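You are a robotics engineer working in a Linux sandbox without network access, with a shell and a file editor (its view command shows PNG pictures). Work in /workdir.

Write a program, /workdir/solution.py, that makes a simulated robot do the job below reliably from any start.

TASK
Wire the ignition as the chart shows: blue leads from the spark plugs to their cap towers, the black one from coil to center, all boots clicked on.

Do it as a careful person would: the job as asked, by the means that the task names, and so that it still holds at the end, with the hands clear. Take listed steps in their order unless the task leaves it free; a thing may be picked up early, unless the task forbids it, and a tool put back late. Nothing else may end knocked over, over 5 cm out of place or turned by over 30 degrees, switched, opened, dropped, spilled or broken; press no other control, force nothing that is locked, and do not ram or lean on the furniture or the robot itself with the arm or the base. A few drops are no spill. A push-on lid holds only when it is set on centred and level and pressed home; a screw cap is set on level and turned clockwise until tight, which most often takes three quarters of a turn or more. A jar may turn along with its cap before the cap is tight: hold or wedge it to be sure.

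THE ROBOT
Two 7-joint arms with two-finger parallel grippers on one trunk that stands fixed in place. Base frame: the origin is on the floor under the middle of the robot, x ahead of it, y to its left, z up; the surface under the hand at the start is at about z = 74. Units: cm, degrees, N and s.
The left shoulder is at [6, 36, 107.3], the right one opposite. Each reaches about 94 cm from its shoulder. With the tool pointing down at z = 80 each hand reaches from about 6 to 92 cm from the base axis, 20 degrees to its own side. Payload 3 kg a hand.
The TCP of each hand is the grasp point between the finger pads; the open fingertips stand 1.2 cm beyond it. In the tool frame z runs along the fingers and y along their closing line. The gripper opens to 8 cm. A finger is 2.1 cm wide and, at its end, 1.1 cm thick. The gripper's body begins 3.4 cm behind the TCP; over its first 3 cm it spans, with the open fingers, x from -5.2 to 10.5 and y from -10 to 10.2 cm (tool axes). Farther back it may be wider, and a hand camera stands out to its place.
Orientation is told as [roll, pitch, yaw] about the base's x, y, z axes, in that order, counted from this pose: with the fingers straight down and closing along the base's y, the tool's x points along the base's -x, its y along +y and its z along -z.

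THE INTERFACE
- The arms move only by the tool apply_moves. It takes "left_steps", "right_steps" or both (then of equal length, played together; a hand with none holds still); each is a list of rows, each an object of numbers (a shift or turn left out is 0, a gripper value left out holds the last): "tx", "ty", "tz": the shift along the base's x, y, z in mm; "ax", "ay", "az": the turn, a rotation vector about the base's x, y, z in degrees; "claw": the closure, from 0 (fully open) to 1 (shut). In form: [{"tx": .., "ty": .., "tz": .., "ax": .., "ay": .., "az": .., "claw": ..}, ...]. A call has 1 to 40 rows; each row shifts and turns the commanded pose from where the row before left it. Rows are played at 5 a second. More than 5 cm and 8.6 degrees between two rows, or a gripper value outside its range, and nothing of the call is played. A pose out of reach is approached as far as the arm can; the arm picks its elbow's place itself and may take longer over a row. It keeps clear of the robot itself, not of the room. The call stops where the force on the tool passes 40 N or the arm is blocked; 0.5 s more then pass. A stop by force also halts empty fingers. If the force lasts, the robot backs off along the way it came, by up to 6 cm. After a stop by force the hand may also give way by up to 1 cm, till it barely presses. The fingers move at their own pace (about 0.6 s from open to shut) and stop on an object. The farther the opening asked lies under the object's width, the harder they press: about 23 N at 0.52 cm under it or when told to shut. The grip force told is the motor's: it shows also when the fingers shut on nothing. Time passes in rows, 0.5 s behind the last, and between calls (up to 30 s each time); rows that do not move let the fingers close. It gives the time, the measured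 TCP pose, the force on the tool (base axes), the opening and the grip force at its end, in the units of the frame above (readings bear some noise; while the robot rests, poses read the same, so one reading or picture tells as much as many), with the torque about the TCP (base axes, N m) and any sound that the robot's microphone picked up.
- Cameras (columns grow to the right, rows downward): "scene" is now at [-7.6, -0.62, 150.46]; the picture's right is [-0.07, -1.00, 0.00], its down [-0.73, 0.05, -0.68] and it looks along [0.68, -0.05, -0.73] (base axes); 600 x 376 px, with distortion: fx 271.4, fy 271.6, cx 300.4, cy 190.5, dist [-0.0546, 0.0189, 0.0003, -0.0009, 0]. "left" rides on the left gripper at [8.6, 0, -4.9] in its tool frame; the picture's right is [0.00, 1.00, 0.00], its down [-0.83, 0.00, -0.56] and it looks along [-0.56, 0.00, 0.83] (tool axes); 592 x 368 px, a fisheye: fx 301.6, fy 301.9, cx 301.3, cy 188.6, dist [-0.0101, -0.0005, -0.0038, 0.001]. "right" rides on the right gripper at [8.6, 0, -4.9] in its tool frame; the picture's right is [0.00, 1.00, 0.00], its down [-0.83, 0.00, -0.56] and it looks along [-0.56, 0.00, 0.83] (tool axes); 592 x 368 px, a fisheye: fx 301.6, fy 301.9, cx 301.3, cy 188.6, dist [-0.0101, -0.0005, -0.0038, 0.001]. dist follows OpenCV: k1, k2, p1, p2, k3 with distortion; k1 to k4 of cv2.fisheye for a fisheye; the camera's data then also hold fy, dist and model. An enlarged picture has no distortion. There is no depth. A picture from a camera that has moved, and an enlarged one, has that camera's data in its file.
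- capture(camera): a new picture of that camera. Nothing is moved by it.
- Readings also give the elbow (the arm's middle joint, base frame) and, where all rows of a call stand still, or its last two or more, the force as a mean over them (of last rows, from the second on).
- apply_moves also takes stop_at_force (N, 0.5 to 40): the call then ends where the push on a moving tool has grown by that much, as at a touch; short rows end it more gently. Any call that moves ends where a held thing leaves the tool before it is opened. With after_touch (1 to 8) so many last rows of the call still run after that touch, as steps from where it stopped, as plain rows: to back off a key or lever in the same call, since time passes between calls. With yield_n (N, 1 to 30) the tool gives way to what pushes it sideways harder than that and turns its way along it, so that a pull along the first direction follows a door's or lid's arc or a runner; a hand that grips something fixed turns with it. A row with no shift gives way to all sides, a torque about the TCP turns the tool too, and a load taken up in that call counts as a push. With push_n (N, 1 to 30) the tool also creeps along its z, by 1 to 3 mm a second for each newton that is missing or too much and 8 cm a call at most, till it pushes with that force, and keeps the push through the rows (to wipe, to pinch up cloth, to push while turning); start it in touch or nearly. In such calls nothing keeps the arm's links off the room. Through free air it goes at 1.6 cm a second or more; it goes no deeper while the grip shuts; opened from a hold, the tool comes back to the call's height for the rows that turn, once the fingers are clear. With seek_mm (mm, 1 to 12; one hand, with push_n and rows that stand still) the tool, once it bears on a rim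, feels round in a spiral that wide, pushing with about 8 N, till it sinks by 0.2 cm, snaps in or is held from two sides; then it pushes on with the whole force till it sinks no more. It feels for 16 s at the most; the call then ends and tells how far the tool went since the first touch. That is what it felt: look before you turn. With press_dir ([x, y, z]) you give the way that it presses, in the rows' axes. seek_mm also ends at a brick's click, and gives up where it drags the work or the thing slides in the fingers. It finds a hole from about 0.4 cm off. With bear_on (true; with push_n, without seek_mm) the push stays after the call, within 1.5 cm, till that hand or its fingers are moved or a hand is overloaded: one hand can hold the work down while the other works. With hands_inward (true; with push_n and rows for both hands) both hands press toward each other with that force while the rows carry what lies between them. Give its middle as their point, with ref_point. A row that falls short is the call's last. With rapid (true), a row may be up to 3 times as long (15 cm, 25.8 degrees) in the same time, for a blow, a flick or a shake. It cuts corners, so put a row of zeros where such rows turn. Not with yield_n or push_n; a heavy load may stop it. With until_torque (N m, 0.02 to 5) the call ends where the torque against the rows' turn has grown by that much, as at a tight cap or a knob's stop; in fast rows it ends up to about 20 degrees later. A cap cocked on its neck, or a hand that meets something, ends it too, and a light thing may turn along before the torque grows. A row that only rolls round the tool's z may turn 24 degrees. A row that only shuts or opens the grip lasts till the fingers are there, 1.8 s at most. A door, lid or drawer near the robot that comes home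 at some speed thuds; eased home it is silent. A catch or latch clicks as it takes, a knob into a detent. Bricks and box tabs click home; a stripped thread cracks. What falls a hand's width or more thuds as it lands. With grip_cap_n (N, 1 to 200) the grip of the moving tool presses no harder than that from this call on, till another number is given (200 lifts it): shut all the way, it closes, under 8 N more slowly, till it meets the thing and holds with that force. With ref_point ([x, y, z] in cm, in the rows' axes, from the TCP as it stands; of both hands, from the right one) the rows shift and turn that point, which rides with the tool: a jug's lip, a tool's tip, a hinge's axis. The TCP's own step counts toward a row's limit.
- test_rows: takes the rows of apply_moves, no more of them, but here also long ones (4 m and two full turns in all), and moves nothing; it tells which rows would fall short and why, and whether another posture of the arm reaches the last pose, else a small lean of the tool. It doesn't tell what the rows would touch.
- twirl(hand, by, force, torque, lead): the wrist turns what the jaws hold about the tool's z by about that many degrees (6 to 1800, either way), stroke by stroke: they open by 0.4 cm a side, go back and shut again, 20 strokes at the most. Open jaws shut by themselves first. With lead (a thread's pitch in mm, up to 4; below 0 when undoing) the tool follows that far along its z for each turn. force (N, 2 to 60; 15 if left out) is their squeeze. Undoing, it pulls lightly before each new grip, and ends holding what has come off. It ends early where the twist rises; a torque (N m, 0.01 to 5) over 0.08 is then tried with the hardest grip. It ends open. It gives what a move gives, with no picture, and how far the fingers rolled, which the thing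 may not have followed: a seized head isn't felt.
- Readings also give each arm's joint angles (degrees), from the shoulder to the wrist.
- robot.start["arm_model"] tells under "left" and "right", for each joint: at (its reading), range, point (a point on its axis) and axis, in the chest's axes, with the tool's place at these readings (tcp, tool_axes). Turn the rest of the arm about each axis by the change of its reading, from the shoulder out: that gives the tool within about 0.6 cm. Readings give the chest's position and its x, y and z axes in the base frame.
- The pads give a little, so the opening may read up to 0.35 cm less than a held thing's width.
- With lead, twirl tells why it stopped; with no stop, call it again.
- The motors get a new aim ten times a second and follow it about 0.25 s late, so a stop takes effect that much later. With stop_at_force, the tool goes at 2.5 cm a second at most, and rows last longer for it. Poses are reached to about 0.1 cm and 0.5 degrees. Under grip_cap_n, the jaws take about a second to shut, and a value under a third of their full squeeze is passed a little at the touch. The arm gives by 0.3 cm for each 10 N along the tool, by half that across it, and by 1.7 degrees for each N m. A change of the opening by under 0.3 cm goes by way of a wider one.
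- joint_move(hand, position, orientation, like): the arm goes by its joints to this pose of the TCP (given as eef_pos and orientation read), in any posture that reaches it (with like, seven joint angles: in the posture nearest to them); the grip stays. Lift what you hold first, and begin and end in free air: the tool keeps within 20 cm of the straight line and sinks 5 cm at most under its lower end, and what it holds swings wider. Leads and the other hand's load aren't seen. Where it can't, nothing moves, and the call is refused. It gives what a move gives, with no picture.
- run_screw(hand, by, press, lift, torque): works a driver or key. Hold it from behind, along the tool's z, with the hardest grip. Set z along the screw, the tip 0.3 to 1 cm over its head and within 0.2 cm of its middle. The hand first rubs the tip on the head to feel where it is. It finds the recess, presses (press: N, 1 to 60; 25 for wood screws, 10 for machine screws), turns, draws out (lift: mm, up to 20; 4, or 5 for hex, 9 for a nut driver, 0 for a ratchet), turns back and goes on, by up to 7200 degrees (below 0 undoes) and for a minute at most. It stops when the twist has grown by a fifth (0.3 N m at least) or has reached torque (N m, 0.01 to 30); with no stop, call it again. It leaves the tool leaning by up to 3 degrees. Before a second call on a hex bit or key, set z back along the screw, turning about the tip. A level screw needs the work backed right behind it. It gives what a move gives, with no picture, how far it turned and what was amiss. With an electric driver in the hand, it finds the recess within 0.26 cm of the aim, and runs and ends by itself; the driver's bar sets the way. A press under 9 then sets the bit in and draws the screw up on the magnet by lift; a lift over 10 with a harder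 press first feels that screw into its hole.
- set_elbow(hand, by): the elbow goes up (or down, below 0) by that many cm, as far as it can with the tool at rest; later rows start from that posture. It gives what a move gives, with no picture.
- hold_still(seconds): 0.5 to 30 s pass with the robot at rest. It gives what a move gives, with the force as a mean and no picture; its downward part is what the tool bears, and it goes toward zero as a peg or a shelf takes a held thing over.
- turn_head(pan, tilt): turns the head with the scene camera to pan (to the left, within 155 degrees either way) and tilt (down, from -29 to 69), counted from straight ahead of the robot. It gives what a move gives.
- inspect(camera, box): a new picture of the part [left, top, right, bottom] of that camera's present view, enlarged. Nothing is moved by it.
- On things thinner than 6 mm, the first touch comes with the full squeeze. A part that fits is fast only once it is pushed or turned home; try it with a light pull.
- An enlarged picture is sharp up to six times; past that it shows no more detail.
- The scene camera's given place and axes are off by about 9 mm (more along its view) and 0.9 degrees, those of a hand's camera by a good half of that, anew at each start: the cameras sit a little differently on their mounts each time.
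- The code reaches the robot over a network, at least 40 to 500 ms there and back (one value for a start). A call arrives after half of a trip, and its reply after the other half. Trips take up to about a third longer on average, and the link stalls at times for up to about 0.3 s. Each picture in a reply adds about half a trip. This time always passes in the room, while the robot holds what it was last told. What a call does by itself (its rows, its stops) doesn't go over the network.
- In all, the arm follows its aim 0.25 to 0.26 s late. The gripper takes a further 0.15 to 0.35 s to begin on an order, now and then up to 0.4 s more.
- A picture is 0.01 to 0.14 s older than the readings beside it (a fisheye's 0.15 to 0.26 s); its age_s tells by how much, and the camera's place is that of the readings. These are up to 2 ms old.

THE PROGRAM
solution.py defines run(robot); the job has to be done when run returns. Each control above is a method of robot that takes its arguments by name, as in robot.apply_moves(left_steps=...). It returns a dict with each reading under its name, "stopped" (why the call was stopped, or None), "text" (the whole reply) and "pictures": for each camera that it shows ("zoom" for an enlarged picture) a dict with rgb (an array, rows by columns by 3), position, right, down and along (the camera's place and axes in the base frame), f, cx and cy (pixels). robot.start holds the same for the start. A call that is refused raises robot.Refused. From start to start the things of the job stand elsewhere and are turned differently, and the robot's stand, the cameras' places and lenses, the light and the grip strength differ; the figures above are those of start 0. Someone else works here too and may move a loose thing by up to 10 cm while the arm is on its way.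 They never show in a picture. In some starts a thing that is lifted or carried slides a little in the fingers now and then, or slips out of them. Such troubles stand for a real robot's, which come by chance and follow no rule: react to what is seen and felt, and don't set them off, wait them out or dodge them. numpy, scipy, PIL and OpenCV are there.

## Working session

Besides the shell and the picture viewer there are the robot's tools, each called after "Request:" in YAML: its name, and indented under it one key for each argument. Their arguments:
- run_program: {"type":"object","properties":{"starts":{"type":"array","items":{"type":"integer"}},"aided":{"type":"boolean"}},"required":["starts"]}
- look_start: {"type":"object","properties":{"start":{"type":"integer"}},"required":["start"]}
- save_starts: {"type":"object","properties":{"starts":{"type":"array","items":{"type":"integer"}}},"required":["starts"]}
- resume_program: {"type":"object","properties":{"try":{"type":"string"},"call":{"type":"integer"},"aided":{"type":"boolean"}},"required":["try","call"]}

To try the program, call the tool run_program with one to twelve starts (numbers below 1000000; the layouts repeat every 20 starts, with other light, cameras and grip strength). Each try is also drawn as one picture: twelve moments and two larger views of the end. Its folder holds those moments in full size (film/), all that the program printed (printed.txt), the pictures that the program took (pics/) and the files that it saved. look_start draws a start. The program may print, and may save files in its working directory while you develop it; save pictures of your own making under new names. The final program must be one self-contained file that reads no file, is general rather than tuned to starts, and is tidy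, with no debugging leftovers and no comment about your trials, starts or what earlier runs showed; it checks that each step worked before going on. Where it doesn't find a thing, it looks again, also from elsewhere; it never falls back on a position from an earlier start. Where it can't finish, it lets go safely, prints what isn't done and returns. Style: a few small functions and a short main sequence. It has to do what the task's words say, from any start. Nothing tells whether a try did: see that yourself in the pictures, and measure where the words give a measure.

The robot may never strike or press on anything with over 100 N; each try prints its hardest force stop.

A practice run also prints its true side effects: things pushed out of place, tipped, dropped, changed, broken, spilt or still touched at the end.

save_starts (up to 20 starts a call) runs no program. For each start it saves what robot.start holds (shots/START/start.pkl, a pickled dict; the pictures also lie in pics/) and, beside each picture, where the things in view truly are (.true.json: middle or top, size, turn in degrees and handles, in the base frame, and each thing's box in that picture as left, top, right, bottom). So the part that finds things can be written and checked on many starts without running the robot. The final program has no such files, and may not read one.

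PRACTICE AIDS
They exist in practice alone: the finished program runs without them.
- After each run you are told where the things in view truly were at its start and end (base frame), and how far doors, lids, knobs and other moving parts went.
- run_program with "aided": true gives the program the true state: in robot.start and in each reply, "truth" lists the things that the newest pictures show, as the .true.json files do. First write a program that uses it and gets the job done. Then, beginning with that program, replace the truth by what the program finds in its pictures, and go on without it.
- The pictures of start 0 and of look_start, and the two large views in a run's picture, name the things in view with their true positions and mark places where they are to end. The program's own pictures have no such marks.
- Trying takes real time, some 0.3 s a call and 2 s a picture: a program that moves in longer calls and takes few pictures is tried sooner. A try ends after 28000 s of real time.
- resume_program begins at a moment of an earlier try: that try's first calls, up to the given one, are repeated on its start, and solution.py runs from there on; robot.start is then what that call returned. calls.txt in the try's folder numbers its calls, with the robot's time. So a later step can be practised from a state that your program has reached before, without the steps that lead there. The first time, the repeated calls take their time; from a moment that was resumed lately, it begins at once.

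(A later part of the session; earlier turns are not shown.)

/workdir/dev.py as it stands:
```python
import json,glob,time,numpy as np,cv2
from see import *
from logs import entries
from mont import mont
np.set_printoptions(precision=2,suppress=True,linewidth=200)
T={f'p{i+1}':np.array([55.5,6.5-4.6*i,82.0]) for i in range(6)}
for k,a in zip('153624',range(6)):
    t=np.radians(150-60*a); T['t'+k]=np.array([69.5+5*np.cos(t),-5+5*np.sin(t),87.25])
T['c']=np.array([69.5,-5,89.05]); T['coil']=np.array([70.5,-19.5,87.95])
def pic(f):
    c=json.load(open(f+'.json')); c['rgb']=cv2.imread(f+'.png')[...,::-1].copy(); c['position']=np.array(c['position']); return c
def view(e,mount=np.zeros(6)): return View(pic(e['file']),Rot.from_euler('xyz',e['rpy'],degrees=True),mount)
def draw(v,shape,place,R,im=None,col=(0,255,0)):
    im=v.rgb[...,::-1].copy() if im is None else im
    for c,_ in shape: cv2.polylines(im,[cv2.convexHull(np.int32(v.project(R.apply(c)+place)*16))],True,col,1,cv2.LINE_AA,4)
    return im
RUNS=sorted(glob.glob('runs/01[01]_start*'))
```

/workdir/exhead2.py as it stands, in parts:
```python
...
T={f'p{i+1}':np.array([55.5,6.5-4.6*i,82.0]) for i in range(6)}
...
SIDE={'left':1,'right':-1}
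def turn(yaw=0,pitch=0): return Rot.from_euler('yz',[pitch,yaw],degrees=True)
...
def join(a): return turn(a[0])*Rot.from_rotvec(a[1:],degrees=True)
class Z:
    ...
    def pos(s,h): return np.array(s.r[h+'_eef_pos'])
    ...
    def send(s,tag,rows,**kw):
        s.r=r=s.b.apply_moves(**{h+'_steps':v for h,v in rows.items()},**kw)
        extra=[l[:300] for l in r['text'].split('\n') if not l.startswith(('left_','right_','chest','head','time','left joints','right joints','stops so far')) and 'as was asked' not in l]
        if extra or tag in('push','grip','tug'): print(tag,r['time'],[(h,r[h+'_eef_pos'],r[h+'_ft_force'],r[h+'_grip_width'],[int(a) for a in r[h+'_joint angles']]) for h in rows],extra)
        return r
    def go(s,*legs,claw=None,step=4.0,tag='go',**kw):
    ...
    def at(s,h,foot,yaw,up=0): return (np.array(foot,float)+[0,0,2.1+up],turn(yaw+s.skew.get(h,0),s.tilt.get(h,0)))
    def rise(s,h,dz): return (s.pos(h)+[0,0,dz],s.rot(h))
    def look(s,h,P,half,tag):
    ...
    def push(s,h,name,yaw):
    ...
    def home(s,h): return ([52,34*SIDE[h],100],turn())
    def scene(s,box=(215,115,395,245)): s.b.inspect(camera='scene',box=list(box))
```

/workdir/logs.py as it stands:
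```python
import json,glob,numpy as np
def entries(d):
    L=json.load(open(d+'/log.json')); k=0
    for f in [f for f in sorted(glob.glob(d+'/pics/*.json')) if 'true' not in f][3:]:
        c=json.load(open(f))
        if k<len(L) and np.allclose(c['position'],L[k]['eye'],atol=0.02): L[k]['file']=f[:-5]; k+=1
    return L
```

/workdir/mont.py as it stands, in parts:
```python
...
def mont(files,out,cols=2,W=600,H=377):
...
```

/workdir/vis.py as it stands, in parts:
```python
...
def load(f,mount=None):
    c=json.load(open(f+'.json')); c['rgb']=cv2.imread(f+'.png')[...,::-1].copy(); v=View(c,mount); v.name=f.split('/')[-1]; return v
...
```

```bash
cd /workdir && cat exhead2.py && cat ex2.py | tail -n +$(( $(wc -l < exhead2.py) + 1 )) | head -200
```

```text
import numpy as np, cv2, json
from scipy.spatial.transform import Rotation as Rot
np.set_printoptions(precision=2,suppress=True,linewidth=200)
T={f'p{i+1}':np.array([55.5,6.5-4.6*i,82.0]) for i in range(6)}
for k,a in zip('153624',range(6)):
    t=np.radians(150-60*a); T['t'+k]=np.array([69.5+5*np.cos(t),-5+5*np.sin(t),87.25])
T['c']=np.array([69.5,-5,89.05]); T['coil']=np.array([70.5,-19.5,87.95])
SIDE={'left':1,'right':-1}
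def turn(yaw=0,pitch=0): return Rot.from_euler('yz',[pitch,yaw],degrees=True)
def split(R,h):
    q=R.as_quat(); yaw=np.degrees(2*np.arctan2(q[2],q[3])); yaw=(yaw+85*SIDE[h]+180)%360-180-85*SIDE[h]
    return np.r_[yaw,(turn(-yaw)*R).as_rotvec(degrees=True)]
def join(a): return turn(a[0])*Rot.from_rotvec(a[1:],degrees=True)
class Z:
    def __init__(s,robot):
        s.b=robot; s.r=robot.start; s.tilt={}; s.skew={}; s.log=[]
        s.cam={}
        for h in SIDE:
            p=s.r['pictures'][h]; Ri=s.rot(h).inv()
            s.cam[h]=(Ri.apply(np.array(p['position'])-s.pos(h)),Ri.apply([p['right'],p['down'],p['along']]),p)
    def pos(s,h): return np.array(s.r[h+'_eef_pos'])
    def rot(s,h): return Rot.from_euler('xyz',s.r[h+'_orientation'],degrees=True)
    def send(s,tag,rows,**kw):
        s.r=r=s.b.apply_moves(**{h+'_steps':v for h,v in rows.items()},**kw)
        extra=[l[:300] for l in r['text'].split('\n') if not l.startswith(('left_','right_','chest','head','time','left joints','right joints','stops so far')) and 'as was asked' not in l]
        if extra or tag in('push','grip','tug'): print(tag,r['time'],[(h,r[h+'_eef_pos'],r[h+'_ft_force'],r[h+'_grip_width'],[int(a) for a in r[h+'_joint angles']]) for h in rows],extra)
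        return r
    def go(s,*legs,claw=None,step=4.0,tag='go',**kw):
        hs={h for l in legs for h in l}; cur={h:(s.pos(h),split(s.rot(h),h)) for h in hs}; rows={h:[] for h in hs}
        for leg in legs:
            to={h:(np.array(leg[h][0],float),split(leg[h][1],h)) if h in leg else cur[h] for h in hs}
            n=int(max(max(np.linalg.norm(to[h][0]-cur[h][0])/step,np.linalg.norm(to[h][1]-cur[h][1])/8.2) for h in hs))+1
            for h in hs:
                d=(to[h][0]-cur[h][0])*10/n; R=[join(a) for a in np.linspace(cur[h][1],to[h][1],n+1)]
                for a,b in zip(R,R[1:]): rows[h].append(dict(zip(('tx','ty','tz','ax','ay','az'),map(float,np.r_[d,(b*a.inv()).as_rotvec(degrees=True)]))))
            cur=to
        for h in hs:
            if claw is not None: rows[h][0]['claw']=claw
        for i in range(0,len(rows[h]),40):
            r=s.send(tag,{h:v[i:i+40] for h,v in rows.items()},**kw)
            if r['stopped']: raise RuntimeError(r['stopped'])
    def at(s,h,foot,yaw,up=0): return (np.array(foot,float)+[0,0,2.1+up],turn(yaw+s.skew.get(h,0),s.tilt.get(h,0)))
    def rise(s,h,dz): return (s.pos(h)+[0,0,dz],s.rot(h))
    def look(s,h,P,half,tag):
        o,ax,p=s.cam[h]; d=ax@(s.rot(h).inv().apply(np.array(P)-s.pos(h))-o)
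        r=np.hypot(d[0],d[1])+1e-9; t=np.arctan2(r,d[2]); u=p['cx']+p['f']*t*d[0]/r; v=p['cy']+p['f']*t*d[1]/r
        w=p['f']*np.arctan(half/np.linalg.norm(d))
        box=[int(max(0,u-w)),int(max(0,v-w)),int(min(592,u+w)),int(min(368,v+w))]
        r=s.b.inspect(camera=h,box=box) if half else s.b.capture(camera=h)
        tr=[t for t in r.get('truth',[]) if 'boot' in t['name']]
        s.log.append(dict(tag=tag,hand=h,pos=s.r[h+'_eef_pos'],rpy=s.r[h+'_orientation'],P=list(map(float,P)),truth=tr,width=s.r[h+'_grip_width'],eye=list(map(float,list(r['pictures'].values())[0]['position']))))
        json.dump(s.log,open('log.json','w'))
        if tag in('held','hover') and tr:
            t=min(tr,key=lambda t:np.linalg.norm(np.array(t['centre'])-s.pos(h)))
            if np.linalg.norm(np.array(t['centre'])-s.pos(h))<3: print('   ',tag,h,turn(-split(s.rot(h),h)[0]).apply(np.array(t['centre'])-s.pos(h)),t.get('yaw'),t.get('tilt'),s.r[h+'_grip_width'])
    def pick(s,feet):
        s.go({h:s.at(h,f,0,6) for h,f in feet.items()},claw=0.6); s.r=s.b.hold_still(seconds=0.5)
        for h,f in feet.items(): s.look(h,np.array(f)+[0,0,1.5],4,'pick')
        s.go({h:s.at(h,f,0) for h,f in feet.items()},step=1.5)
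        s.go({h:s.at(h,f,0) for h,f in feet.items()})
        s.send('grip',{h:[{'claw':1.0},{}] for h in feet})
        s.go({h:s.rise(h,2) for h in feet},step=1)
        for h in feet: s.look(h,s.pos(h)-[0,0,.6],2.8,'held')
    def push(s,h,name,yaw):
        s.go({h:s.at(h,T[name],yaw,0.5)})
        s.go({h:s.at(h,T[name],yaw,0.5)})
        s.look(h,s.pos(h)-[0,0,.6],2.8,'hover')
        r=s.send('push',{h:[{'tz':-4}]*8},stop_at_force=20)
        if 'snap' not in r['text']:
            print('NO SNAP',name); s.look(h,s.pos(h)-[0,0,.6],2.8,'hover')
            r=s.send('push',{h:[{}]*5},push_n=20,seek_mm=8,press_dir=[0,0,-1])
        s.send('open',{h:[{'claw':0.6}]})
    def home(s,h): return ([52,34*SIDE[h],100],turn())
    def scene(s,box=(215,115,395,245)): s.b.inspect(camera='scene',box=list(box))
def lead(x,far,near,P,Q):
    A,B=('left','right') if far[1]>0 else ('right','left'); sg=SIDE[A]
    far=np.r_[far,74.6]; near=np.r_[near,74.6]; black=P=='c'
    print('LEAD',P,Q)
    x.tilt={B:-15,A:12*black}; x.skew={A:-12*black}
    if black: al,be=-110,180
    else:
        side=np.sign(T[Q][1]+5); gate=T['c']+[0,20 if side>0 else -9.5,0]-T[P]
        al=np.clip(np.degrees(np.arctan2(gate[1],gate[0])),-28,28); be=105*side%360
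    x.go({A:x.at(A,far,0,16),B:x.at(B,[46,near[1]-20*sg,74.6],0,16)},{B:x.at(B,near-[0,8*sg,0],0,7)})
    x.pick({A:far,B:near})
    wait=T[P]+[19,19*sg,6] if not black else T[P]+[0,-25,4]
    wy=45*sg if not black else -45
    x.go({A:x.at(A,far+[-1,0,9],0),B:x.at(B,near,0,5)},{A:x.at(A,far+[-3,0,19],0),B:x.at(B,near+[1,-10*sg,12],0)},
         *([{A:x.at(A,far+[2,-2,20],-23),B:x.at(B,[58,-13,94],-50)}] if black else []),
         {A:x.at(A,wait+[0,0,3],wy),B:x.at(B,T[P],al,5)},{A:x.at(A,wait,wy),B:x.at(B,T[P],al,2)})
    x.push(B,P,al)
    x.go({B:x.rise(B,6)},{B:x.rise(B,12)},{B:x.home(B)})
    yaw=be-180; out=np.array([np.cos(np.radians(be)),np.sin(np.radians(be)),0])
    if black: x.go({A:x.at(A,T[Q],yaw,7)},{A:x.at(A,T[Q],yaw,3)})
    else: x.go({A:x.at(A,T[Q]+[-3,0,13],(wy+yaw)/2)},{A:x.at(A,T[Q]+out*3,yaw,9)},{A:x.at(A,T[Q],yaw,3)})
    x.push(A,Q,yaw)
    x.go({A:x.rise(A,6)},{A:([62,0,104],turn())}); x.look(A,[64,-6,84],18,'after')
    x.go({A:x.home(A)})
def hop(x,h,a,b):
    x.tilt={}; x.skew={}
    x.go({h:x.at(h,a,0,12)}); x.pick({h:a}); x.go({h:x.at(h,np.add(b,[.2,0,0]),-8,1.8)}); x.go({h:x.at(h,b,0,1.5)}); x.send('push',{h:[{'tz':-4}]*4},stop_at_force=4); x.send('open',{h:[{'claw':0.6}]}); x.go({h:x.rise(h,15)})
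def survey(x):
    x.go({h:([50,40*SIDE[h],104],turn()) for h in SIDE}); x.r=x.b.hold_still(seconds=0.5); x.b.capture(camera='scene'); x.scene((230,55,360,170)); x.scene((170,120,430,250))
    for h,sg in SIDE.items():
        x.go({h:([66,-6+30*sg,100],turn())}); x.r=x.b.hold_still(seconds=0.5); x.look(h,[66,-6+30*sg,76],0,'side')
        for p,yaw,pitch in [([62,-6,99],0,0),([60,-6,94],0,-25),([64,-6-3*sg,97],-60*sg,0),([64,-6+3*sg,97],45*sg,0)]:
            x.go({h:(p,turn(yaw,pitch))}); x.r=x.b.hold_still(seconds=0.5)
            x.look(h,[63,-7,85],16,'survey')
        x.go({h:x.home(h)})
def run(robot):
    x=Z(robot); survey(x)
    for far,near,P,Q in [((81,16.5),(47,16.5),'p3','t3'),((81,-33.8),(47,-33.8),'p6','t6'),((81,21.3),(47,21.3),'p5','t5'),((81,26.1),(47,26.1),'p2','t2'),((81,30.9),(47,30.9),'p1','t1'),((81,-38.6),(47,-33.8),'p4','t4'),((76,-29),(47,-29),'c','coil')]:
        try:
            if P=='p4': hop(x,'right',[47,-38.6,74.6],[47,-33.8,74.6])
            lead(x,far,near,P,Q)
        except RuntimeError as e:
            print('FAILED',P,e); x.r=x.b.hold_still(seconds=2)
            for h in SIDE: x.look(h,x.pos(h),0,'fail')
            x.b.capture(camera='scene')
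            x.send('open',{h:[{'claw':0.6}] for h in SIDE})
            try: x.go({h:x.rise(h,6) for h in SIDE},{h:x.home(h) for h in SIDE})
            except RuntimeError as e: print('FAILED again',e); return
            x.scene((170,120,430,250))
    x.scene()
```

View /workdir/start0/pics/000_scene.png

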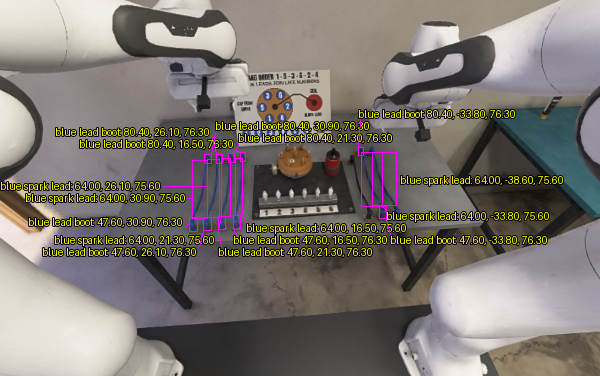

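```bash
cd /workdir && ls runs runs/011_start4 runs/011_start4/pics | head -120; cat vis.py; cat mont.py; cat kin.py; cat k3.py
```

```text
runs:
002_start0
003_start0
004_start0
005_start3
006_start5
007_start0
008_start0
009_start1
010_start1
011_start10
011_start11
011_start2
011_start3
011_start4
011_start5
011_start6
011_start7
011_start8
011_start9
012_start2
013_start10
013_start2

runs/011_start4:
calls.txt
film
film.png
log.json
pics
printed.txt
solution.py

runs/011_start4/pics:
000_left.json
000_left.png
000_right.json
000_right.png
000_scene.json
000_scene.png
003_scene.json
003_scene.png
004_zoom.json
004_zoom.png
005_zoom.json
005_zoom.png
008_left.json
008_left.png
012_zoom.json
012_zoom.png
015_zoom.json
015_zoom.png
019_zoom.json
019_zoom.png
023_zoom.json
023_zoom.png
028_right.json
028_right.png
032_zoom.json
032_zoom.png
035_zoom.json
035_zoom.png
039_zoom.json
039_zoom.png
043_zoom.json
043_zoom.png
049_zoom.json
049_zoom.png
050_zoom.json
050_zoom.png
056_zoom.json
056_zoom.png
058_zoom.json
058_zoom.png
063_zoom.json
063_zoom.png
072_zoom.json
072_zoom.png
077_zoom.json
077_zoom.png
084_zoom.json
084_zoom.png
085_zoom.json
085_zoom.png
091_zoom.json
091_zoom.png
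092_zoom.json
092_zoom.png
097_zoom.json
097_zoom.png
106_zoom.json
106_zoom.png
111_zoom.json
111_zoom.png
117_zoom.json
117_zoom.png
118_zoom.json
118_zoom.png
124_zoom.json
124_zoom.png
125_zoom.json
125_zoom.png
129_zoom.json
129_zoom.png
138_zoom.json
138_zoom.png
142_zoom.json
142_zoom.png
148_zoom.json
148_zoom.png
149_zoom.json
149_zoom.png
155_zoom.json
155_zoom.png
156_zoom.json
156_zoom.png
160_zoom.json
160_zoom.png
168_zoom.json
168_zoom.png
import numpy as np, cv2, json
from scipy.optimize import least_squares
from scipy.spatial.transform import Rotation as Rot
np.set_printoptions(precision=2,suppress=True,linewidth=200)
UP=np.array([0,0,1.])
class View:
    def __init__(s,pic,mount=None):
        s.pic=pic; s.rgb=pic.get('rgb')
        s.R0=Rot.from_matrix(np.column_stack([pic['right'],pic['down'],pic['along']])).as_matrix()
        s.p0=np.array(pic['position'],float)
        s.f=np.array([pic['f'],pic.get('fy',pic['f'])]); s.c=np.array([pic['cx'],pic['cy']])
        s.model=pic.get('model'); s.dist=np.array(pic.get('dist',[0]*5),float)
        s.set(np.zeros(6) if mount is None else mount); s._g=None
    def set(s,m):
        s.R=s.R0@Rot.from_rotvec(m[3:6],degrees=True).as_matrix(); s.eye=s.p0+s.R0@m[:3]; return s
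    def project(s,P):
        q=(np.asarray(P,float)-s.eye)@s.R
        r=np.hypot(q[...,0],q[...,1])+1e-9
        if s.model=='fisheye':
            t=np.arctan2(r,q[...,2]); k=t*(1+sum(d*t**(2*i+2) for i,d in enumerate(s.dist)))/r
        else:
            z=np.maximum(q[...,2],1e-3); t=r/z; k=(1+s.dist[0]*t**2+s.dist[1]*t**4)/z
        return q[...,:2]*k[...,None]*s.f+s.c
    def ray(s,uv):
        x=(np.asarray(uv,float)-s.c)/s.f; r=np.linalg.norm(x,axis=-1,keepdims=True)+1e-9; t=r
        for _ in range(8):
            t=r/(1+sum(d*t**(2*i+2) for i,d in enumerate(s.dist[:4 if s.model=='fisheye' else 2])))
        a=t if s.model=='fisheye' else np.arctan(t)
        return np.concatenate([x/r*np.sin(a),np.cos(a)],-1)@s.R.T
    def at(s,uv,z):
        d=s.ray(uv); return s.eye+d*((z-s.eye[2])/d[...,2:])
    def grad(s):
        if s._g is None:
            im=cv2.GaussianBlur(np.log(s.rgb.astype(np.float32)+25),(0,0),0.8)
            s._g=np.stack([cv2.Sobel(im,cv2.CV_32F,1,0)/8,cv2.Sobel(im,cv2.CV_32F,0,1)/8],-1)
        return s._g
def load(f,mount=None):
    c=json.load(open(f+'.json')); c['rgb']=cv2.imread(f+'.png')[...,::-1].copy(); v=View(c,mount); v.name=f.split('/')[-1]; return v
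# (height, radius, rim)
TERM=[(0,0,0),(0,.2,1),(-.27,.31,1),(-.42,.21,0),(-.55,.29,0),(-.7,.29,0),(-.7,.45,1),(-1.85,.48,0),(-1.85,.73,1),(-2.1,.73,0)]
def outline(profile,tip,eye,R=np.eye(3),step=0.08):
    e=(eye-tip)@R; d=np.hypot(e[0],e[1])+1e-9; phi=np.arctan2(e[1],e[0])
    ring=lambda a,r,h: np.stack([r*np.cos(a),r*np.sin(a),h+0*a],-1)
    P,Q=[],[]
    for h,r,rim in profile:
        if rim:
            a=np.arange(0,2*np.pi,step/r); P.append(ring(a,r,h)); Q.append(ring(a+.01,r,h))
    for (h0,r0,_),(h1,r1,_) in zip(profile,profile[1:]):
        if h0==h1: continue
        k=(r1-r0)/(h1-h0); c=(r0+k*(e[2]-h0))/d
        if abs(c)>=1: continue
        h=np.arange(h0-step/2,h1,-step); r=r0+k*(h-h0)
        for sg in (-1,1):
            a=phi+sg*np.arccos(c)+0*h; P.append(ring(a,r,h)); Q.append(ring(a,r+k*.01,h+.01))
    P,Q=np.vstack(P),np.vstack(Q)
    u=e-P; u/=np.linalg.norm(u,axis=1,keepdims=True)
    S=P[:,None]+u[:,None]*np.arange(.06,4,.06)[:,None]
    hs=[-p[0]+1e-6*i for i,p in enumerate(profile)]
    rad=np.interp(-S[...,2],hs,[p[1] for p in profile],left=0,right=0)
    ok=~(np.hypot(S[...,0],S[...,1])<rad-.02).any(1)
    return P[ok]@R.T+tip,Q[ok]@R.T+tip
def match(v,P,Q,reach):
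    a=v.project(P); t=v.project(Q)-a; n=np.stack([t[:,1],-t[:,0]],1)/(np.linalg.norm(t,axis=1,keepdims=True)+1e-12)
    g=v.grad(); S=np.zeros((2*reach+1,)*2,np.float32)
    for (x,y),m in zip(a,n):
        gx=np.dstack([cv2.getRectSubPix(np.ascontiguousarray(g[...,k]),S.shape,(float(x),float(y))) for k in (0,1)]) if 0 else None
        M=np.float32([[1,0,x-reach],[0,1,y-reach]])
        G=[cv2.warpAffine(v.gk[k],M,S.shape,flags=cv2.INTER_LINEAR|cv2.WARP_INVERSE_MAP) for k in (0,1)]
        al=np.linalg.norm(G[0]*m[0]+G[1]*m[1],axis=-1); ac=np.linalg.norm(G[0]*m[1]-G[1]*m[0],axis=-1)
        S+=(al-ac)/(np.hypot(al,ac)+0.05)
    S/=len(a)
    j,i=np.unravel_index(S[1:-1,1:-1].argmax(),(S.shape[0]-2,)*2); j+=1;i+=1
    sub=lambda l,c,r:np.clip(0.5*(l-r)/min(l-2*c+r,-1e-9),-1,1)
    return np.array([i+sub(*S[j,i-1:i+2]),j+sub(*S[j-1:j+2,i])])-reach,S[j,i]
def locate(v,profile,tip,reach_cm):
    g=v.grad(); v.gk=[np.ascontiguousarray(g[...,k]) for k in (0,1)]
    uv=v.project(tip); sc=v.f[0]/np.linalg.norm(tip-v.eye)
    if not (8<uv[0]<v.rgb.shape[1]-8 and 8<uv[1]<v.rgb.shape[0]-8): return None,0
    for reach in (int(reach_cm*sc)+2,3):
        sh,s=match(v,*outline(profile,tip,v.eye),reach)
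        uv=v.project(tip)+sh; tip=v.eye+v.ray(uv)*np.linalg.norm(tip-v.eye)
    return uv,s
def adjust(obs,pts,mount):
    names=list(pts)
    def res(x):
        for v in {id(o[0]):o[0] for o in obs}.values(): v.set(x[:6])
        P=dict(zip(names,x[6:].reshape(-1,3)))
        r=[(v.project(P[k])-uv)*np.linalg.norm(P[k]-v.eye)/v.f[0]/0.02 for v,k,uv in obs]
        return np.concatenate(r+[x[:6]/0.4])
    f=least_squares(res,np.r_[mount,np.concatenate([pts[k] for k in names])],loss='cauchy' )
    r=res(f.x)[:-6].reshape(-1,2)*0.02
    return f.x[:6],dict(zip(names,f.x[6:].reshape(-1,3))),r
def crop(v,profile,tip,half=1.6,size=200,R=np.eye(3),up=-0.9):
    uv=v.project(tip+R[:,2]*up); w=v.f[0]*half/np.linalg.norm(tip-v.eye); s=size/2/w
    M=np.float32([[s,0,size/2-s*uv[0]],[0,s,size/2-s*uv[1]]])
    im=cv2.warpAffine(v.rgb,M,(size,size),flags=cv2.INTER_CUBIC)[...,::-1].copy()
    for p in (v.project(outline(profile,tip,v.eye,R)[0])-uv)*s+size/2:
        if 0<=p[0]<size-1 and 0<=p[1]<size-1: im[int(round(p[1])),int(round(p[0]))]=(0,255,0)
    return im
NUB=[(0,0,0),(0,.22,1),(-.27,.315,1),(-.42,.22,0),(-.5,.3,0),(-.7,.3,0),(-.7,.42,0),(-.82,.5,1),(-1.9,.5,0)]
PLUG=NUB+[(-1.9,.75,1),(-2.15,.75,0)]
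TOWER=NUB+[(-1.9,.82,0),(-1.98,.89,1),(-2.6,.89,0)]
prof=lambda k: PLUG if k[0]=='p' else TOWER
BAR=[(3.4,0,0),(3.38,.3,0),(3.2,.65,0),(2.9,.86,0),(2.6,.9,0),(.38,.9,0),(.3,.98,1),(0,.98,1),(0,0,0)]
import sys, cv2, numpy as np, os
def mont(files,out,cols=2,W=600,H=377):
    ims=[]
    for f in files:
        im=cv2.imread(f) if isinstance(f,str) else f
        s=min(W/im.shape[1],H/im.shape[0])
        im=cv2.resize(im,None,fx=s,fy=s,interpolation=cv2.INTER_CUBIC if s>1 else cv2.INTER_AREA)
        c=np.zeros((H,W,3),np.uint8); c[:min(H,im.shape[0]),:min(W,im.shape[1])]=im[:H,:W]
        if isinstance(f,str): cv2.putText(c,os.path.basename(f)[:-4],(3,14),0,0.5,(0,255,255),1)
        ims.append(c)
    while len(ims)%cols: ims.append(ims[0]*0)
    cv2.imwrite(out,np.vstack([np.hstack(ims[i:i+cols]) for i in range(0,len(ims),cols)]))
if __name__=='__main__':
    a=sys.argv
    W=int(a[3]); mont(a[4:],a[1],int(a[2]),W,int(W*0.628))
import pickle, numpy as np
from scipy.spatial.transform import Rotation as Rot
from scipy.optimize import least_squares
np.set_printoptions(precision=1,suppress=True,linewidth=200)
S=pickle.load(open('shots/0/start.pkl','rb')); M=S['arm_model']; C=np.array([0,0,107.28])
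def fk(h,q):
    m=M[h]; R=np.eye(3); t=np.zeros(3); pts=[]
    for P,A,a0,a in zip(m['point'],m['axis'],m['at'],q):
        p=R@np.array(P)+t; ax=R@np.array(A); pts.append(p+C)
        D=Rot.from_rotvec(ax*np.radians(a-a0)).as_matrix(); R=D@R; t=D@(t-p)+p
    return np.array(pts),R@np.array(m['tcp'])+t+C,R@np.array(m['tool_axes']).T
def turn(yaw=0,pitch=0): return Rot.from_euler('yz',[pitch,yaw],degrees=True)
def ik(h,p,R,j3,q0=None):
    T=R.as_matrix()@np.diag([-1,1,-1.]); rng=np.array(M[h]['range']); idx=[0,1,3,4,5,6]
    def full(x): return np.insert(x,2,j3)
    def res(x):
        _,t,r=fk(h,full(x)); return np.r_[t-p,20*Rot.from_matrix(r@T.T).as_rotvec()]
    best=None
    for q in ([q0] if q0 is not None else [])+[[20,50,0,80,0,50,20],[20,50,0,80,0,50,-60],[20,50,0,80,0,50,100]]:
        f=least_squares(res,np.array(q,float)[idx],bounds=(rng[idx,0],rng[idx,1]))
        if best is None or f.cost<best.cost: best=f
        if f.cost<1e-4: break
    return full(best.x),np.sqrt(2*best.cost)
def cloud(h,q):
    P,t,R=fk(h,q); z=R[:,2]; top=t-z*20.7
    segs={'upper':(P[1],P[2]),'elb':(P[2],P[3]),'fore':(P[3],P[4]),'wrist':(P[4],top),'l7':(top,t-z*8),'hand':(t-z*6.5-R[:,1]*8,t-z*6.5+R[:,1]*8),'cam':(t-z*6,t-z*6+R[:,0]*9)}
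    return {k:np.linspace(a,b,15) for k,(a,b) in segs.items()}
RAD=dict(upper=7,elb=7.5,fore=6.5,wrist=6,l7=5,hand=3.2,cam=3)
def gap(ql,qr):
    a,b=cloud('left',ql),cloud('right',qr)
    return sorted((round(float(np.linalg.norm(a[i][:,None]-b[j],axis=-1).min()-RAD[i]-RAD[j]),1),i,j) for i in a for j in b)[:2]
if __name__=='__main__':
    for l,r in [([54,57,12,58,-26,59,73],[-14,49,18,72,-16,60,5]),([26,39,35,89,-25,59,68],[-4,34,12,93,-8,52,10]),([-91,-56,136,72,26,54,48],[28,45,-34,73,26,80,4]),([-92,-53,138,77,25,51,42],[18,42,-20,72,17,78,11]),
                ([57,73,9,47,-27,54,74],[-12,61,15,69,-17,51,5]),([61,59,-6,66,7,53,54],[-6,48,13,88,-6,44,6])]:
        print(gap(l,r),fk('left',l)[1],fk('left',l)[0][3],fk('right',r)[1],fk('right',r)[0][3])
from kin import *
def ik2(h,p,R,q0):
    T=R.as_matrix()@np.diag([-1,1,-1.]); rng=np.array(M[h]['range']); q0=np.array(q0,float)
    def res(x):
        _,t,r=fk(h,x); return np.r_[t-p,20*Rot.from_matrix(r@T.T).as_rotvec(),(x-q0)*0.003,x[2]*0.0003]
    f=least_squares(res,np.clip(q0,rng[:,0]+.1,rng[:,1]-.1),bounds=(rng[:,0],rng[:,1])); return f.x,np.linalg.norm(res(f.x)[:6])
def path(h,pts,q):
    for a,b in zip(pts,pts[1:]):
        worst=0
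        for s in np.linspace(0,1,9)[1:]:
            v=np.array(a)*(1-s)+np.array(b)*s; q,e=ik2(h,v[:3],turn(v[3],v[4]),q); worst=max(worst,e)
        P=fk(h,q)[0]
        print(h,b,q.round(),round(worst,2),'elbow',P[3],'wrist',P[4])
    return q
home=[2,-11,0,139,0,52,2]
for yaw in (75,90):
    q=path('right',[[52,-34,102,0,0],[52,-10,104,yaw,-50],[53,12,104,yaw,-101],[55,20,104,yaw,-101],[53,3,102,yaw,-7],[55.5,-7,85,-28,-7]],home)
q=path('left',[[52,34,102,0,0],[47,16.5,77,0,-7],[66,16.5,112,0,-7],[58,30,131,-105,-7],[60,28,102,-105,-7],[74.5,2.5,95,-135,-7],[73.8,-7.5,100,-90,-7],[73.8,-7.5,87.5,-80,-7],[69.5,-10,87.5,-105,-7]],home)
q=path('right',[[52,-34,102,0,0],[47,-38.6,77,0,-7],[66,-38.6,112,0,-7],[58,-40,131,105,-7],[60,-38,102,105,-7],[74.5,-12,95,135,-7],[73.8,-2.5,87.5,105,-7],[70.5,-19.5,88,180,-7]],home)
```

```bash
cd /workdir && cat runs/013_start2/solution.py | tail -40; tail -c 2500 runs/013_start2/printed.txt; python3 - <<'E'
import json
L=json.load(open('runs/013_start2/log.json'))
print(len(L)); print(L[-1])
E
```

```text
        s.log.append(dict(tag=tag,hand=h,pos=s.r[h+'_eef_pos'],rpy=s.r[h+'_orientation'],P=list(map(float,P)),truth=tr,width=s.r[h+'_grip_width'],eye=list(map(float,list(r['pictures'].values())[0]['position']))))
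        json.dump(s.log,open('log.json','w'))
        if tag in('held','hover') and tr:
            t=min(tr,key=lambda t:np.linalg.norm(np.array(t['centre'])-s.pos(h)))
            if np.linalg.norm(np.array(t['centre'])-s.pos(h))<3: print('   ',tag,h,turn(-split(s.rot(h),h)[0]).apply(np.array(t['centre'])-s.pos(h)),t.get('yaw'),t.get('tilt'),s.r[h+'_grip_width'])
    def pick(s,feet):
        s.go({h:s.at(h,f,0,6) for h,f in feet.items()},claw=0.6); s.r=s.b.hold_still(seconds=0.5)
        for h,f in feet.items(): s.look(h,np.array(f)+[0,0,1.5],4,'pick')
        s.go({h:s.at(h,f,0) for h,f in feet.items()},step=1.5)
        s.go({h:s.at(h,f,0) for h,f in feet.items()})
        s.send('grip',{h:[{'claw':1.0},{}] for h in feet})
        s.go({h:s.rise(h,2) for h in feet},step=1)
        for h in feet: s.look(h,s.pos(h)-[0,0,.6],2.8,'held')
    def push(s,h,name,yaw):
        s.go({h:s.at(h,T[name],yaw,0.5)})
        s.go({h:s.at(h,T[name],yaw,0.5)})
        s.look(h,s.pos(h)-[0,0,.6],2.8,'hover')
        r=s.send('push',{h:[{'tz':-4}]*8},stop_at_force=20)
        if 'snap' not in r['text']:
            print('NO SNAP',name); s.look(h,s.pos(h)-[0,0,.6],2.8,'hover')
            r=s.send('push',{h:[{}]*5},push_n=20,seek_mm=8,press_dir=[0,0,-1])
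        s.send('open',{h:[{'claw':0.6}]})
    def home(s,h): return ([52,34*SIDE[h],100],turn())
    def scene(s,box=(215,115,395,245)): s.b.inspect(camera='scene',box=list(box))

def run(robot):
    x=Z(robot); A,B='left','right'; x.tilt={B:-15}
    x.go({h:x.home(h) for h in SIDE})
    for y in (16.5,21.3,16.5,21.3,16.5,21.3):
        feet={A:np.array([81,y,74.6]),B:np.array([47,y,74.6])}
        x.go({A:x.at(A,feet[A],0,16),B:x.at(B,[46,y-20,74.6],0,16)},{B:x.at(B,feet[B]-[0,8,0],0,7)})
        x.go({h:x.at(h,f,0,6) for h,f in feet.items()},claw=0.6); x.r=robot.hold_still(seconds=.5)
        o=[]
        def note(): o.append(' '.join(str(x.pos(h)-feet[h]-[0,0,2.1]) for h in feet)+str(x.r[B+'_ft_force'][2])+' t%.1f'%x.r['time'])
        x.go({h:x.at(h,f,0) for h,f in feet.items()},step=1.5); note()
        if y>20: x.r=robot.hold_still(seconds=.5); note()
        x.go({h:x.at(h,f,0) for h,f in feet.items()}); note()
        x.r=robot.hold_still(seconds=.5); note()
        print(' | '.join(o))
        x.go({h:x.rise(h,8) for h in feet})
[0.08 0.19 0.03] [ 0.13 -0.01  0.17]0.0 t10.1 | [-0.05 -0.02 -0.09] [-0.01 -0.02 -0.03]0.5 t11.1 | [-0.04  0.   -0.09] [-0.02 -0.01 -0.03]-0.2 t12.3
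[-0.23  0.18 -0.09] [-0.18  0.01  0.1 ]-0.3 t20.9 | [-0.23  0.15 -0.01] [-0.19  0.01  0.06]0.0 t22.1 | [-0.05  0.03  0.  ] [ 0.02  0.   -0.01]0.0 t23.0 | [-0.05  0.03  0.  ] [ 0.04  0.09 -0.03]0.4 t24.2
[-0.18 -0.13 -0.07] [0.28 0.2  0.57]11.4 t33.1 | [-0.03  0.14 -0.04] [ 0.05 -0.01 -0.53]0.5 t34.0 | [-0.02  0.13 -0.02] [ 0.04  0.   -0.5 ]0.2 t35.2
[ 0.01 -0.31  0.63] [-0.29 -0.15  0.  ]1.0 t43.5 | [ 0.01 -0.29  0.6 ] [-0.32 -0.14  0.  ]-0.2 t44.8 | [-0.23 -0.07 -0.51] [0.08 0.05 0.01]0.2 t45.8 | [-0.23 -0.07 -0.48] [0.08 0.06 0.04]-0.2 t47.1
[-0.06  0.24 -0.07] [-0.05  0.13 -0.04]0.5 t56.0 | [0.08 0.01 0.04] [ 0.04  0.01 -0.03]-0.9 t57.0 | [ 0.04 -0.12  0.06] [ 0.05  0.   -0.03]0.7 t58.2
[ 0.08  0.27 -0.07] [ 0.12 -0.01  0.15]0.7 t66.5 | [ 0.07  0.27 -0.08] [ 0.1  -0.01  0.15]-0.3 t67.8 | [-0.01 -0.18  0.02] [-0.01  0.01  0.  ]-0.4 t68.7 | [-0.02 -0.18  0.01] [ 0.01 -0.01  0.01]0.3 t70.0Traceback (most recent call last):
  File "<stdin>", line 2, in <module>
FileNotFoundError: [Errno 2] No such file or directory: 'runs/013_start2/log.json'
```

```bash
cd /workdir && python3 - <<'E'
from dev import *
fs=[]
for r in ['runs/011_start4','runs/011_start5']:
    L=entries(r)
    for tag in ['pick','held','hover']:
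        es=[e for e in L if e['tag']==tag and 'file' in e]
        fs+= [es[1]['file']+'.png',es[-1]['file']+'.png']
mont(fs,'v/a.png',4,330,330)
E
```

```text
(no output)
```

View /workdir/v/a.png

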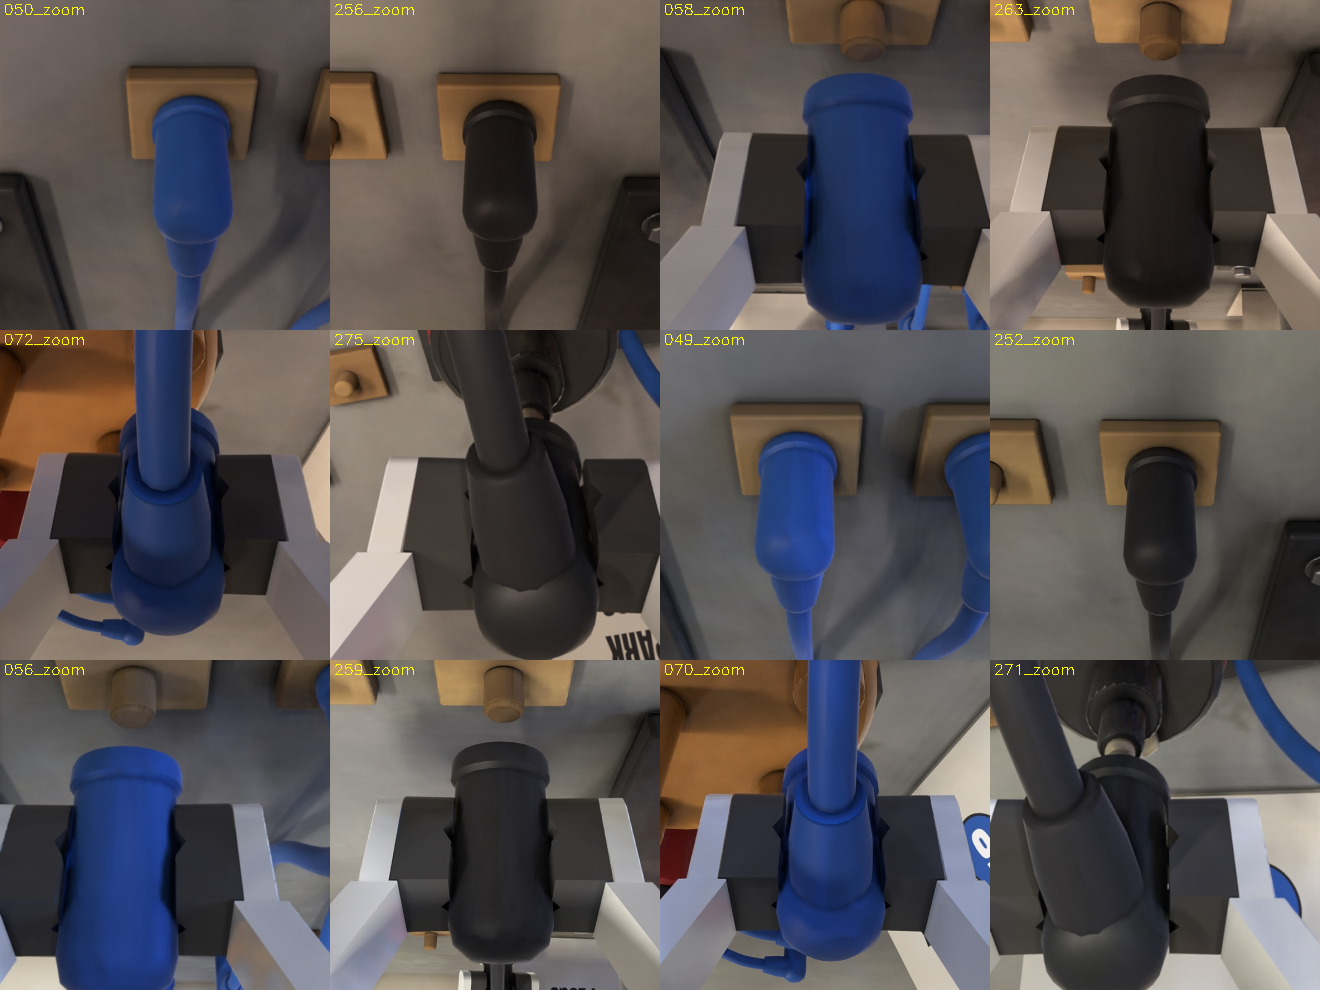

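```bash
cd /workdir && python3 - <<'E'
import json,glob
n=0
for d in sorted(glob.glob('runs/0*')):
    try: L=json.load(open(d+'/log.json'))
    except: continue
    for e in L:
        for t in e.get('truth',[]):
            if t.get('tilt',0)>60 and n<6: print(d,e['tag'],e['pos'],e['rpy'],t); n+=1; break
E
grep -n -i "hang\|tilt" runs/00[5-9]*/printed.txt | head -10 | cut -c1-600; ls runs/009_start1 runs/008_start0; cat runs/011_start4/pics/050_zoom.json
```

```text
runs/011_start3 hover [69.47, -5.0, 91.63] [-0.2, -14.7, -110.1] {'name': 'blue lead boot', 'centre': [56.9, -20.5, 76.4], 'size': [3.1, 1.9, 3.4], 'yaw': 66.0, 'tilt': 85, 'foot_top_z': [74.4, 78.3]}
runs/011_start3 hover [70.6, -19.56, 90.49] [-0.4, 12.3, -12.0] {'name': 'blue lead boot', 'centre': [57.1, -21.9, 76.6], 'size': [3.1, 1.9, 3.4], 'yaw': 93.0, 'tilt': 69, 'foot_top_z': [74.6, 78.6]}
runs/011_start3 after [61.83, 0.02, 103.9] [-0.2, 0.1, -0.4] {'name': 'blue lead boot', 'centre': [57.0, -22.0, 76.6], 'size': [3.1, 1.9, 3.4], 'yaw': 94.0, 'tilt': 71, 'foot_top_z': [74.6, 78.6]}
runs/005_start3/printed.txt:9:set 21.3 left [55.53, 6.51, 83.18] [0.0, -0.1, -150.0] F [1.0, -0.3, -2.7] T [-0.02, -0.01, 0.0] w 1.71 33.3 stopped in row 4 (left hand): the force on the tool changed by as much as was asked; the commanded pose now lies on the row's line, as far along as the tool got ["stopped in row 4 (left hand): the force on the tool changed by as much as was asked; the commanded pose now lies on the row's line, as far along as the tool got"]
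runs/005_start3/printed.txt:13:boot {'name': 'blue lead boot', 'centre': [56.0, 6.8, 82.8], 'size': [3.1, 1.9, 3.4], 'yaw': 31.0, 'tilt': 0, 'foot_top_z': [81.0, 84.5]}
runs/005_start3/printed.txt:21:push 45.5 left [55.53, -7.31, 82.27] [0.0, -0.1, 20.1] F [0.0, 0.4, 0.5] T [0.01, 0.05, 0.02] w 1.73 33.6 stopped in row 8 (left hand): the force on the tool changed by as much as was asked; the commanded pose now lies on the row's line, as far along as the tool got ['heard: snap', "stopped in row 8 (left hand): the force on the tool changed by as much as was asked; the commanded pose now lies on the row's line, as far along as the tool got"]
runs/005_start3/printed.txt:34:push 67.2 left [55.55, -7.3, 82.28] [0.1, -0.1, 19.8] F [-0.7, 2.4, 0.1] T [0.04, 0.02, 0.02] w 1.73 32.7 stopped in row 6 (left hand): the force on the tool changed by as much as was asked; the commanded pose now lies on the row's line, as far along as the tool got ['heard: snap', "stopped in row 6 (left hand): the force on the tool changed by as much as was asked; the commanded pose now lies on the row's line, as far along as the tool got"]
runs/005_start3/printed.txt:39:boot {'name': 'blue lead boot', 'centre': [50.9, 13.5, 75.0], 'size': [3.1, 1.9, 3.4], 'yaw': -23.0, 'tilt': 90, 'foot_top_z': [74.0, 76.0]}
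runs/005_start3/printed.txt:47:push 94.0 left [65.21, -7.48, 88.48] [-0.2, 0.0, -169.8] F [-0.4, 0.8, 1.9] T [0.0, -0.01, 0.0] w 0.0 24.3 stopped in row 7 (left hand): the force on the tool changed by as much as was asked; the commanded pose now lies on the row's line, as far along as the tool got ["stopped in row 7 (left hand): the force on the tool changed by as much as was asked; the commanded pose now lies on the row's line, as far along as the tool got"]
runs/008_start0:
calls.txt
film
film.png
pics
printed.txt
solution.py

runs/009_start1:
calls.txt
film
film.png
pics
printed.txt
solution.py
{"position": [37.14, 16.57, 85.06], "right": [0.0022, 1.0, 0.0011], "down": [0.6582, -0.0024, 0.7528], "along": [0.7528, -0.0009, -0.6582], "f": 949.2, "cx": 300.5, "cy": 321.0, "age_s": 0.247}
```

```bash
cd /workdir && cat > ex3body.py <<'E'

LEAN=-7
def truthboot(x,near):
    r=x.b.capture(camera=x.cur)
    tr=[t for t in r.get('truth',[]) if 'boot' in t['name']]
    t=min(tr,key=lambda t:np.linalg.norm(np.array(t['centre'])-near))
    print('  truth',t['centre'],t.get('yaw'),t.get('tilt'),'off',np.array(t['centre'])-near,'t',x.r['time'])
    return np.array(t['centre'])
def grasp(foot,R,back=0): return (foot+R.apply([0,0,2.1+back]),R*turn(0,LEAN))
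def pick1(x,h,f):
    x.go({h:x.at(h,f,0,16)},{h:x.at(h,f,0,7)},claw=0.66); x.r=x.b.hold_still(seconds=0.5)
    x.look(h,f+[0,0,1.5],4,'pick')
    x.go({h:x.at(h,f,0,2.8)}); x.go({h:x.at(h,f,0,2.8)})
    x.go({h:x.at(h,f,0)},step=1.5)
    x.send('grip',{h:[{'claw':1.0},{}]})
    x.go({h:x.rise(h,3)},step=1)
    x.look(h,x.pos(h)-[0,0,.6],2.8,'held')
def lead(x,near,P,Q):
    A,B=('left','right') if near[1]>0 else ('right','left'); sg=SIDE[A]
    near=np.r_[near,74.6]; black=P=='c'
    print('LEAD',P,Q)
    x.tilt={h:LEAN for h in SIDE}; x.skew={}
    pick1(x,A,near)
    e=-110*sg; out=turn(e).apply([1,0,0])
    spot=np.array([58,-5+25*sg,104.]); hang=spot-out*10.8+[0,0,25-5*black]
    x.go({A:x.at(A,near+[5,0,17],0)},{A:x.at(A,near+[17,0,35-5*black],0)},{A:x.at(A,near+[17,0,43-5*black],0)},step=2.5)
    R=turn(e+180,-94)
    x.go({A:x.at(A,hang,e),B:([52,-5-15*sg,106],turn(e/2+90*sg,-50))},step=2.5)
    foot=spot-R.apply([.6,0,1.7])
    x.go({B:grasp(foot,R,10)},claw=0.3)
    x.cur=B
    for i in range(3):
        x.r=x.b.hold_still(seconds=.5); c=truthboot(x,spot)
    x.look(B,c,8,'hang'); x.look(A,x.pos(A)-[0,0,.6],2.8,'held')
    if P in('p3','p6','c'): x.scene((120,10,480,236))
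    foot=c-R.apply([.6,0,1.7])
    x.go({B:grasp(foot,R,4)}); x.r=x.b.hold_still(seconds=.5); c=truthboot(x,c); foot=c-R.apply([.6,0,1.7])
    x.look(B,c,4,'hang')
    x.go({B:grasp(foot,R,0)},step=1.5)
    x.send('grip',{B:[{'claw':1.0},{}]})
    x.look(B,c,2.8,'caught')
    mid=np.array([60,-5+10*sg,100.])
    x.go({A:x.at(A,(hang+mid+[0,13*sg,0])/2+[0,3*sg,0],(e-90*sg)/2),B:((spot+mid-[0,13*sg,-2])/2,turn(80*sg,-54))},
         {A:x.at(A,mid+[0,13*sg,0],-90*sg),B:x.at(B,mid-[0,13*sg,0],90*sg)},step=2.5)
    x.look(B,x.pos(B)-[0,0,.6],2.8,'held')
    if P in('p3','p6','c'): x.scene((120,10,480,236))
    if black: F,S,al,be='left','right',-110,180
    else:
        side=np.sign(T[Q][1]+5); gate=T['c']+[0,20 if side>0 else -9.5,0]-T[P]
        al=np.clip(np.degrees(np.arctan2(gate[1],gate[0])),-28,28); be=105*side if Q!='t6' else -80
        F,S=('left','right') if side>0 else ('right','left')
    s=SIDE[S]
    wait=T[P]+[19,19*s,13] if not black else T[P]+[0,-25,6]
    wy=-135*s if not black else 110
    x.go({S:x.at(S,wait+[0,0,3],wy),F:x.at(F,T[P],al,14-6*black)},{S:x.at(S,wait,wy),F:x.at(F,T[P],al,3)},step=3)
    x.push(F,P,al)
    x.go({F:x.rise(F,6)},{F:x.rise(F,14)},{F:x.home(F)})
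    out=turn(be).apply([1,0,0])
    if black: x.go({S:x.at(S,T[Q],be,7)},{S:x.at(S,T[Q],be,3)})
    else: x.go({S:x.at(S,T[Q]+[-3,0,13],(wy+be)/2)},{S:x.at(S,T[Q]+out*3,be,9)},{S:x.at(S,T[Q],be,3)})
    x.push(S,Q,be)
    x.go({S:x.rise(S,8)},{S:x.rise(S,14)},{S:x.home(S)}); x.scene()
def run(robot):
    x=Z(robot)
    x.go({h:x.home(h) for h in SIDE}); x.r=robot.hold_still(seconds=.5); x.b.capture(camera='scene'); x.scene((230,55,360,170)); x.scene((170,120,430,250))
    for near,P,Q in [((47,16.5),'p3','t3'),((47,-33.8),'p6','t6'),((47,21.3),'p5','t5'),((47,26.1),'p2','t2'),((47,30.9),'p1','t1'),((47,-38.6),'p4','t4'),((47,-29),'c','coil')]:
        try: lead(x,near,P,Q)
        except (RuntimeError,robot.Refused) as e:
            print('FAILED',P,e); x.r=x.b.hold_still(seconds=2)
            x.b.capture(camera='scene')
            x.send('open',{h:[{'claw':0.6}] for h in SIDE})
            try: x.go({h:x.rise(h,6) for h in SIDE},{h:x.home(h) for h in SIDE})
            except RuntimeError as e: print('FAILED again',e); return
            x.scene((170,120,430,250))
    x.scene()
    import builtins; builtins.print('done')
E
(cat exhead2.py; cat <<'E'
def print(*a):
    open('out.txt','a').write(' '.join(str(v) for v in a)+'\n')
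E
cat ex3body.py) > ex3.py; sed -i "s/{'claw':0.6}/{'claw':0.66}/" ex3.py; cp ex3.py solution.py; python3 -c "import ex3"
```

```text
(no output)
```

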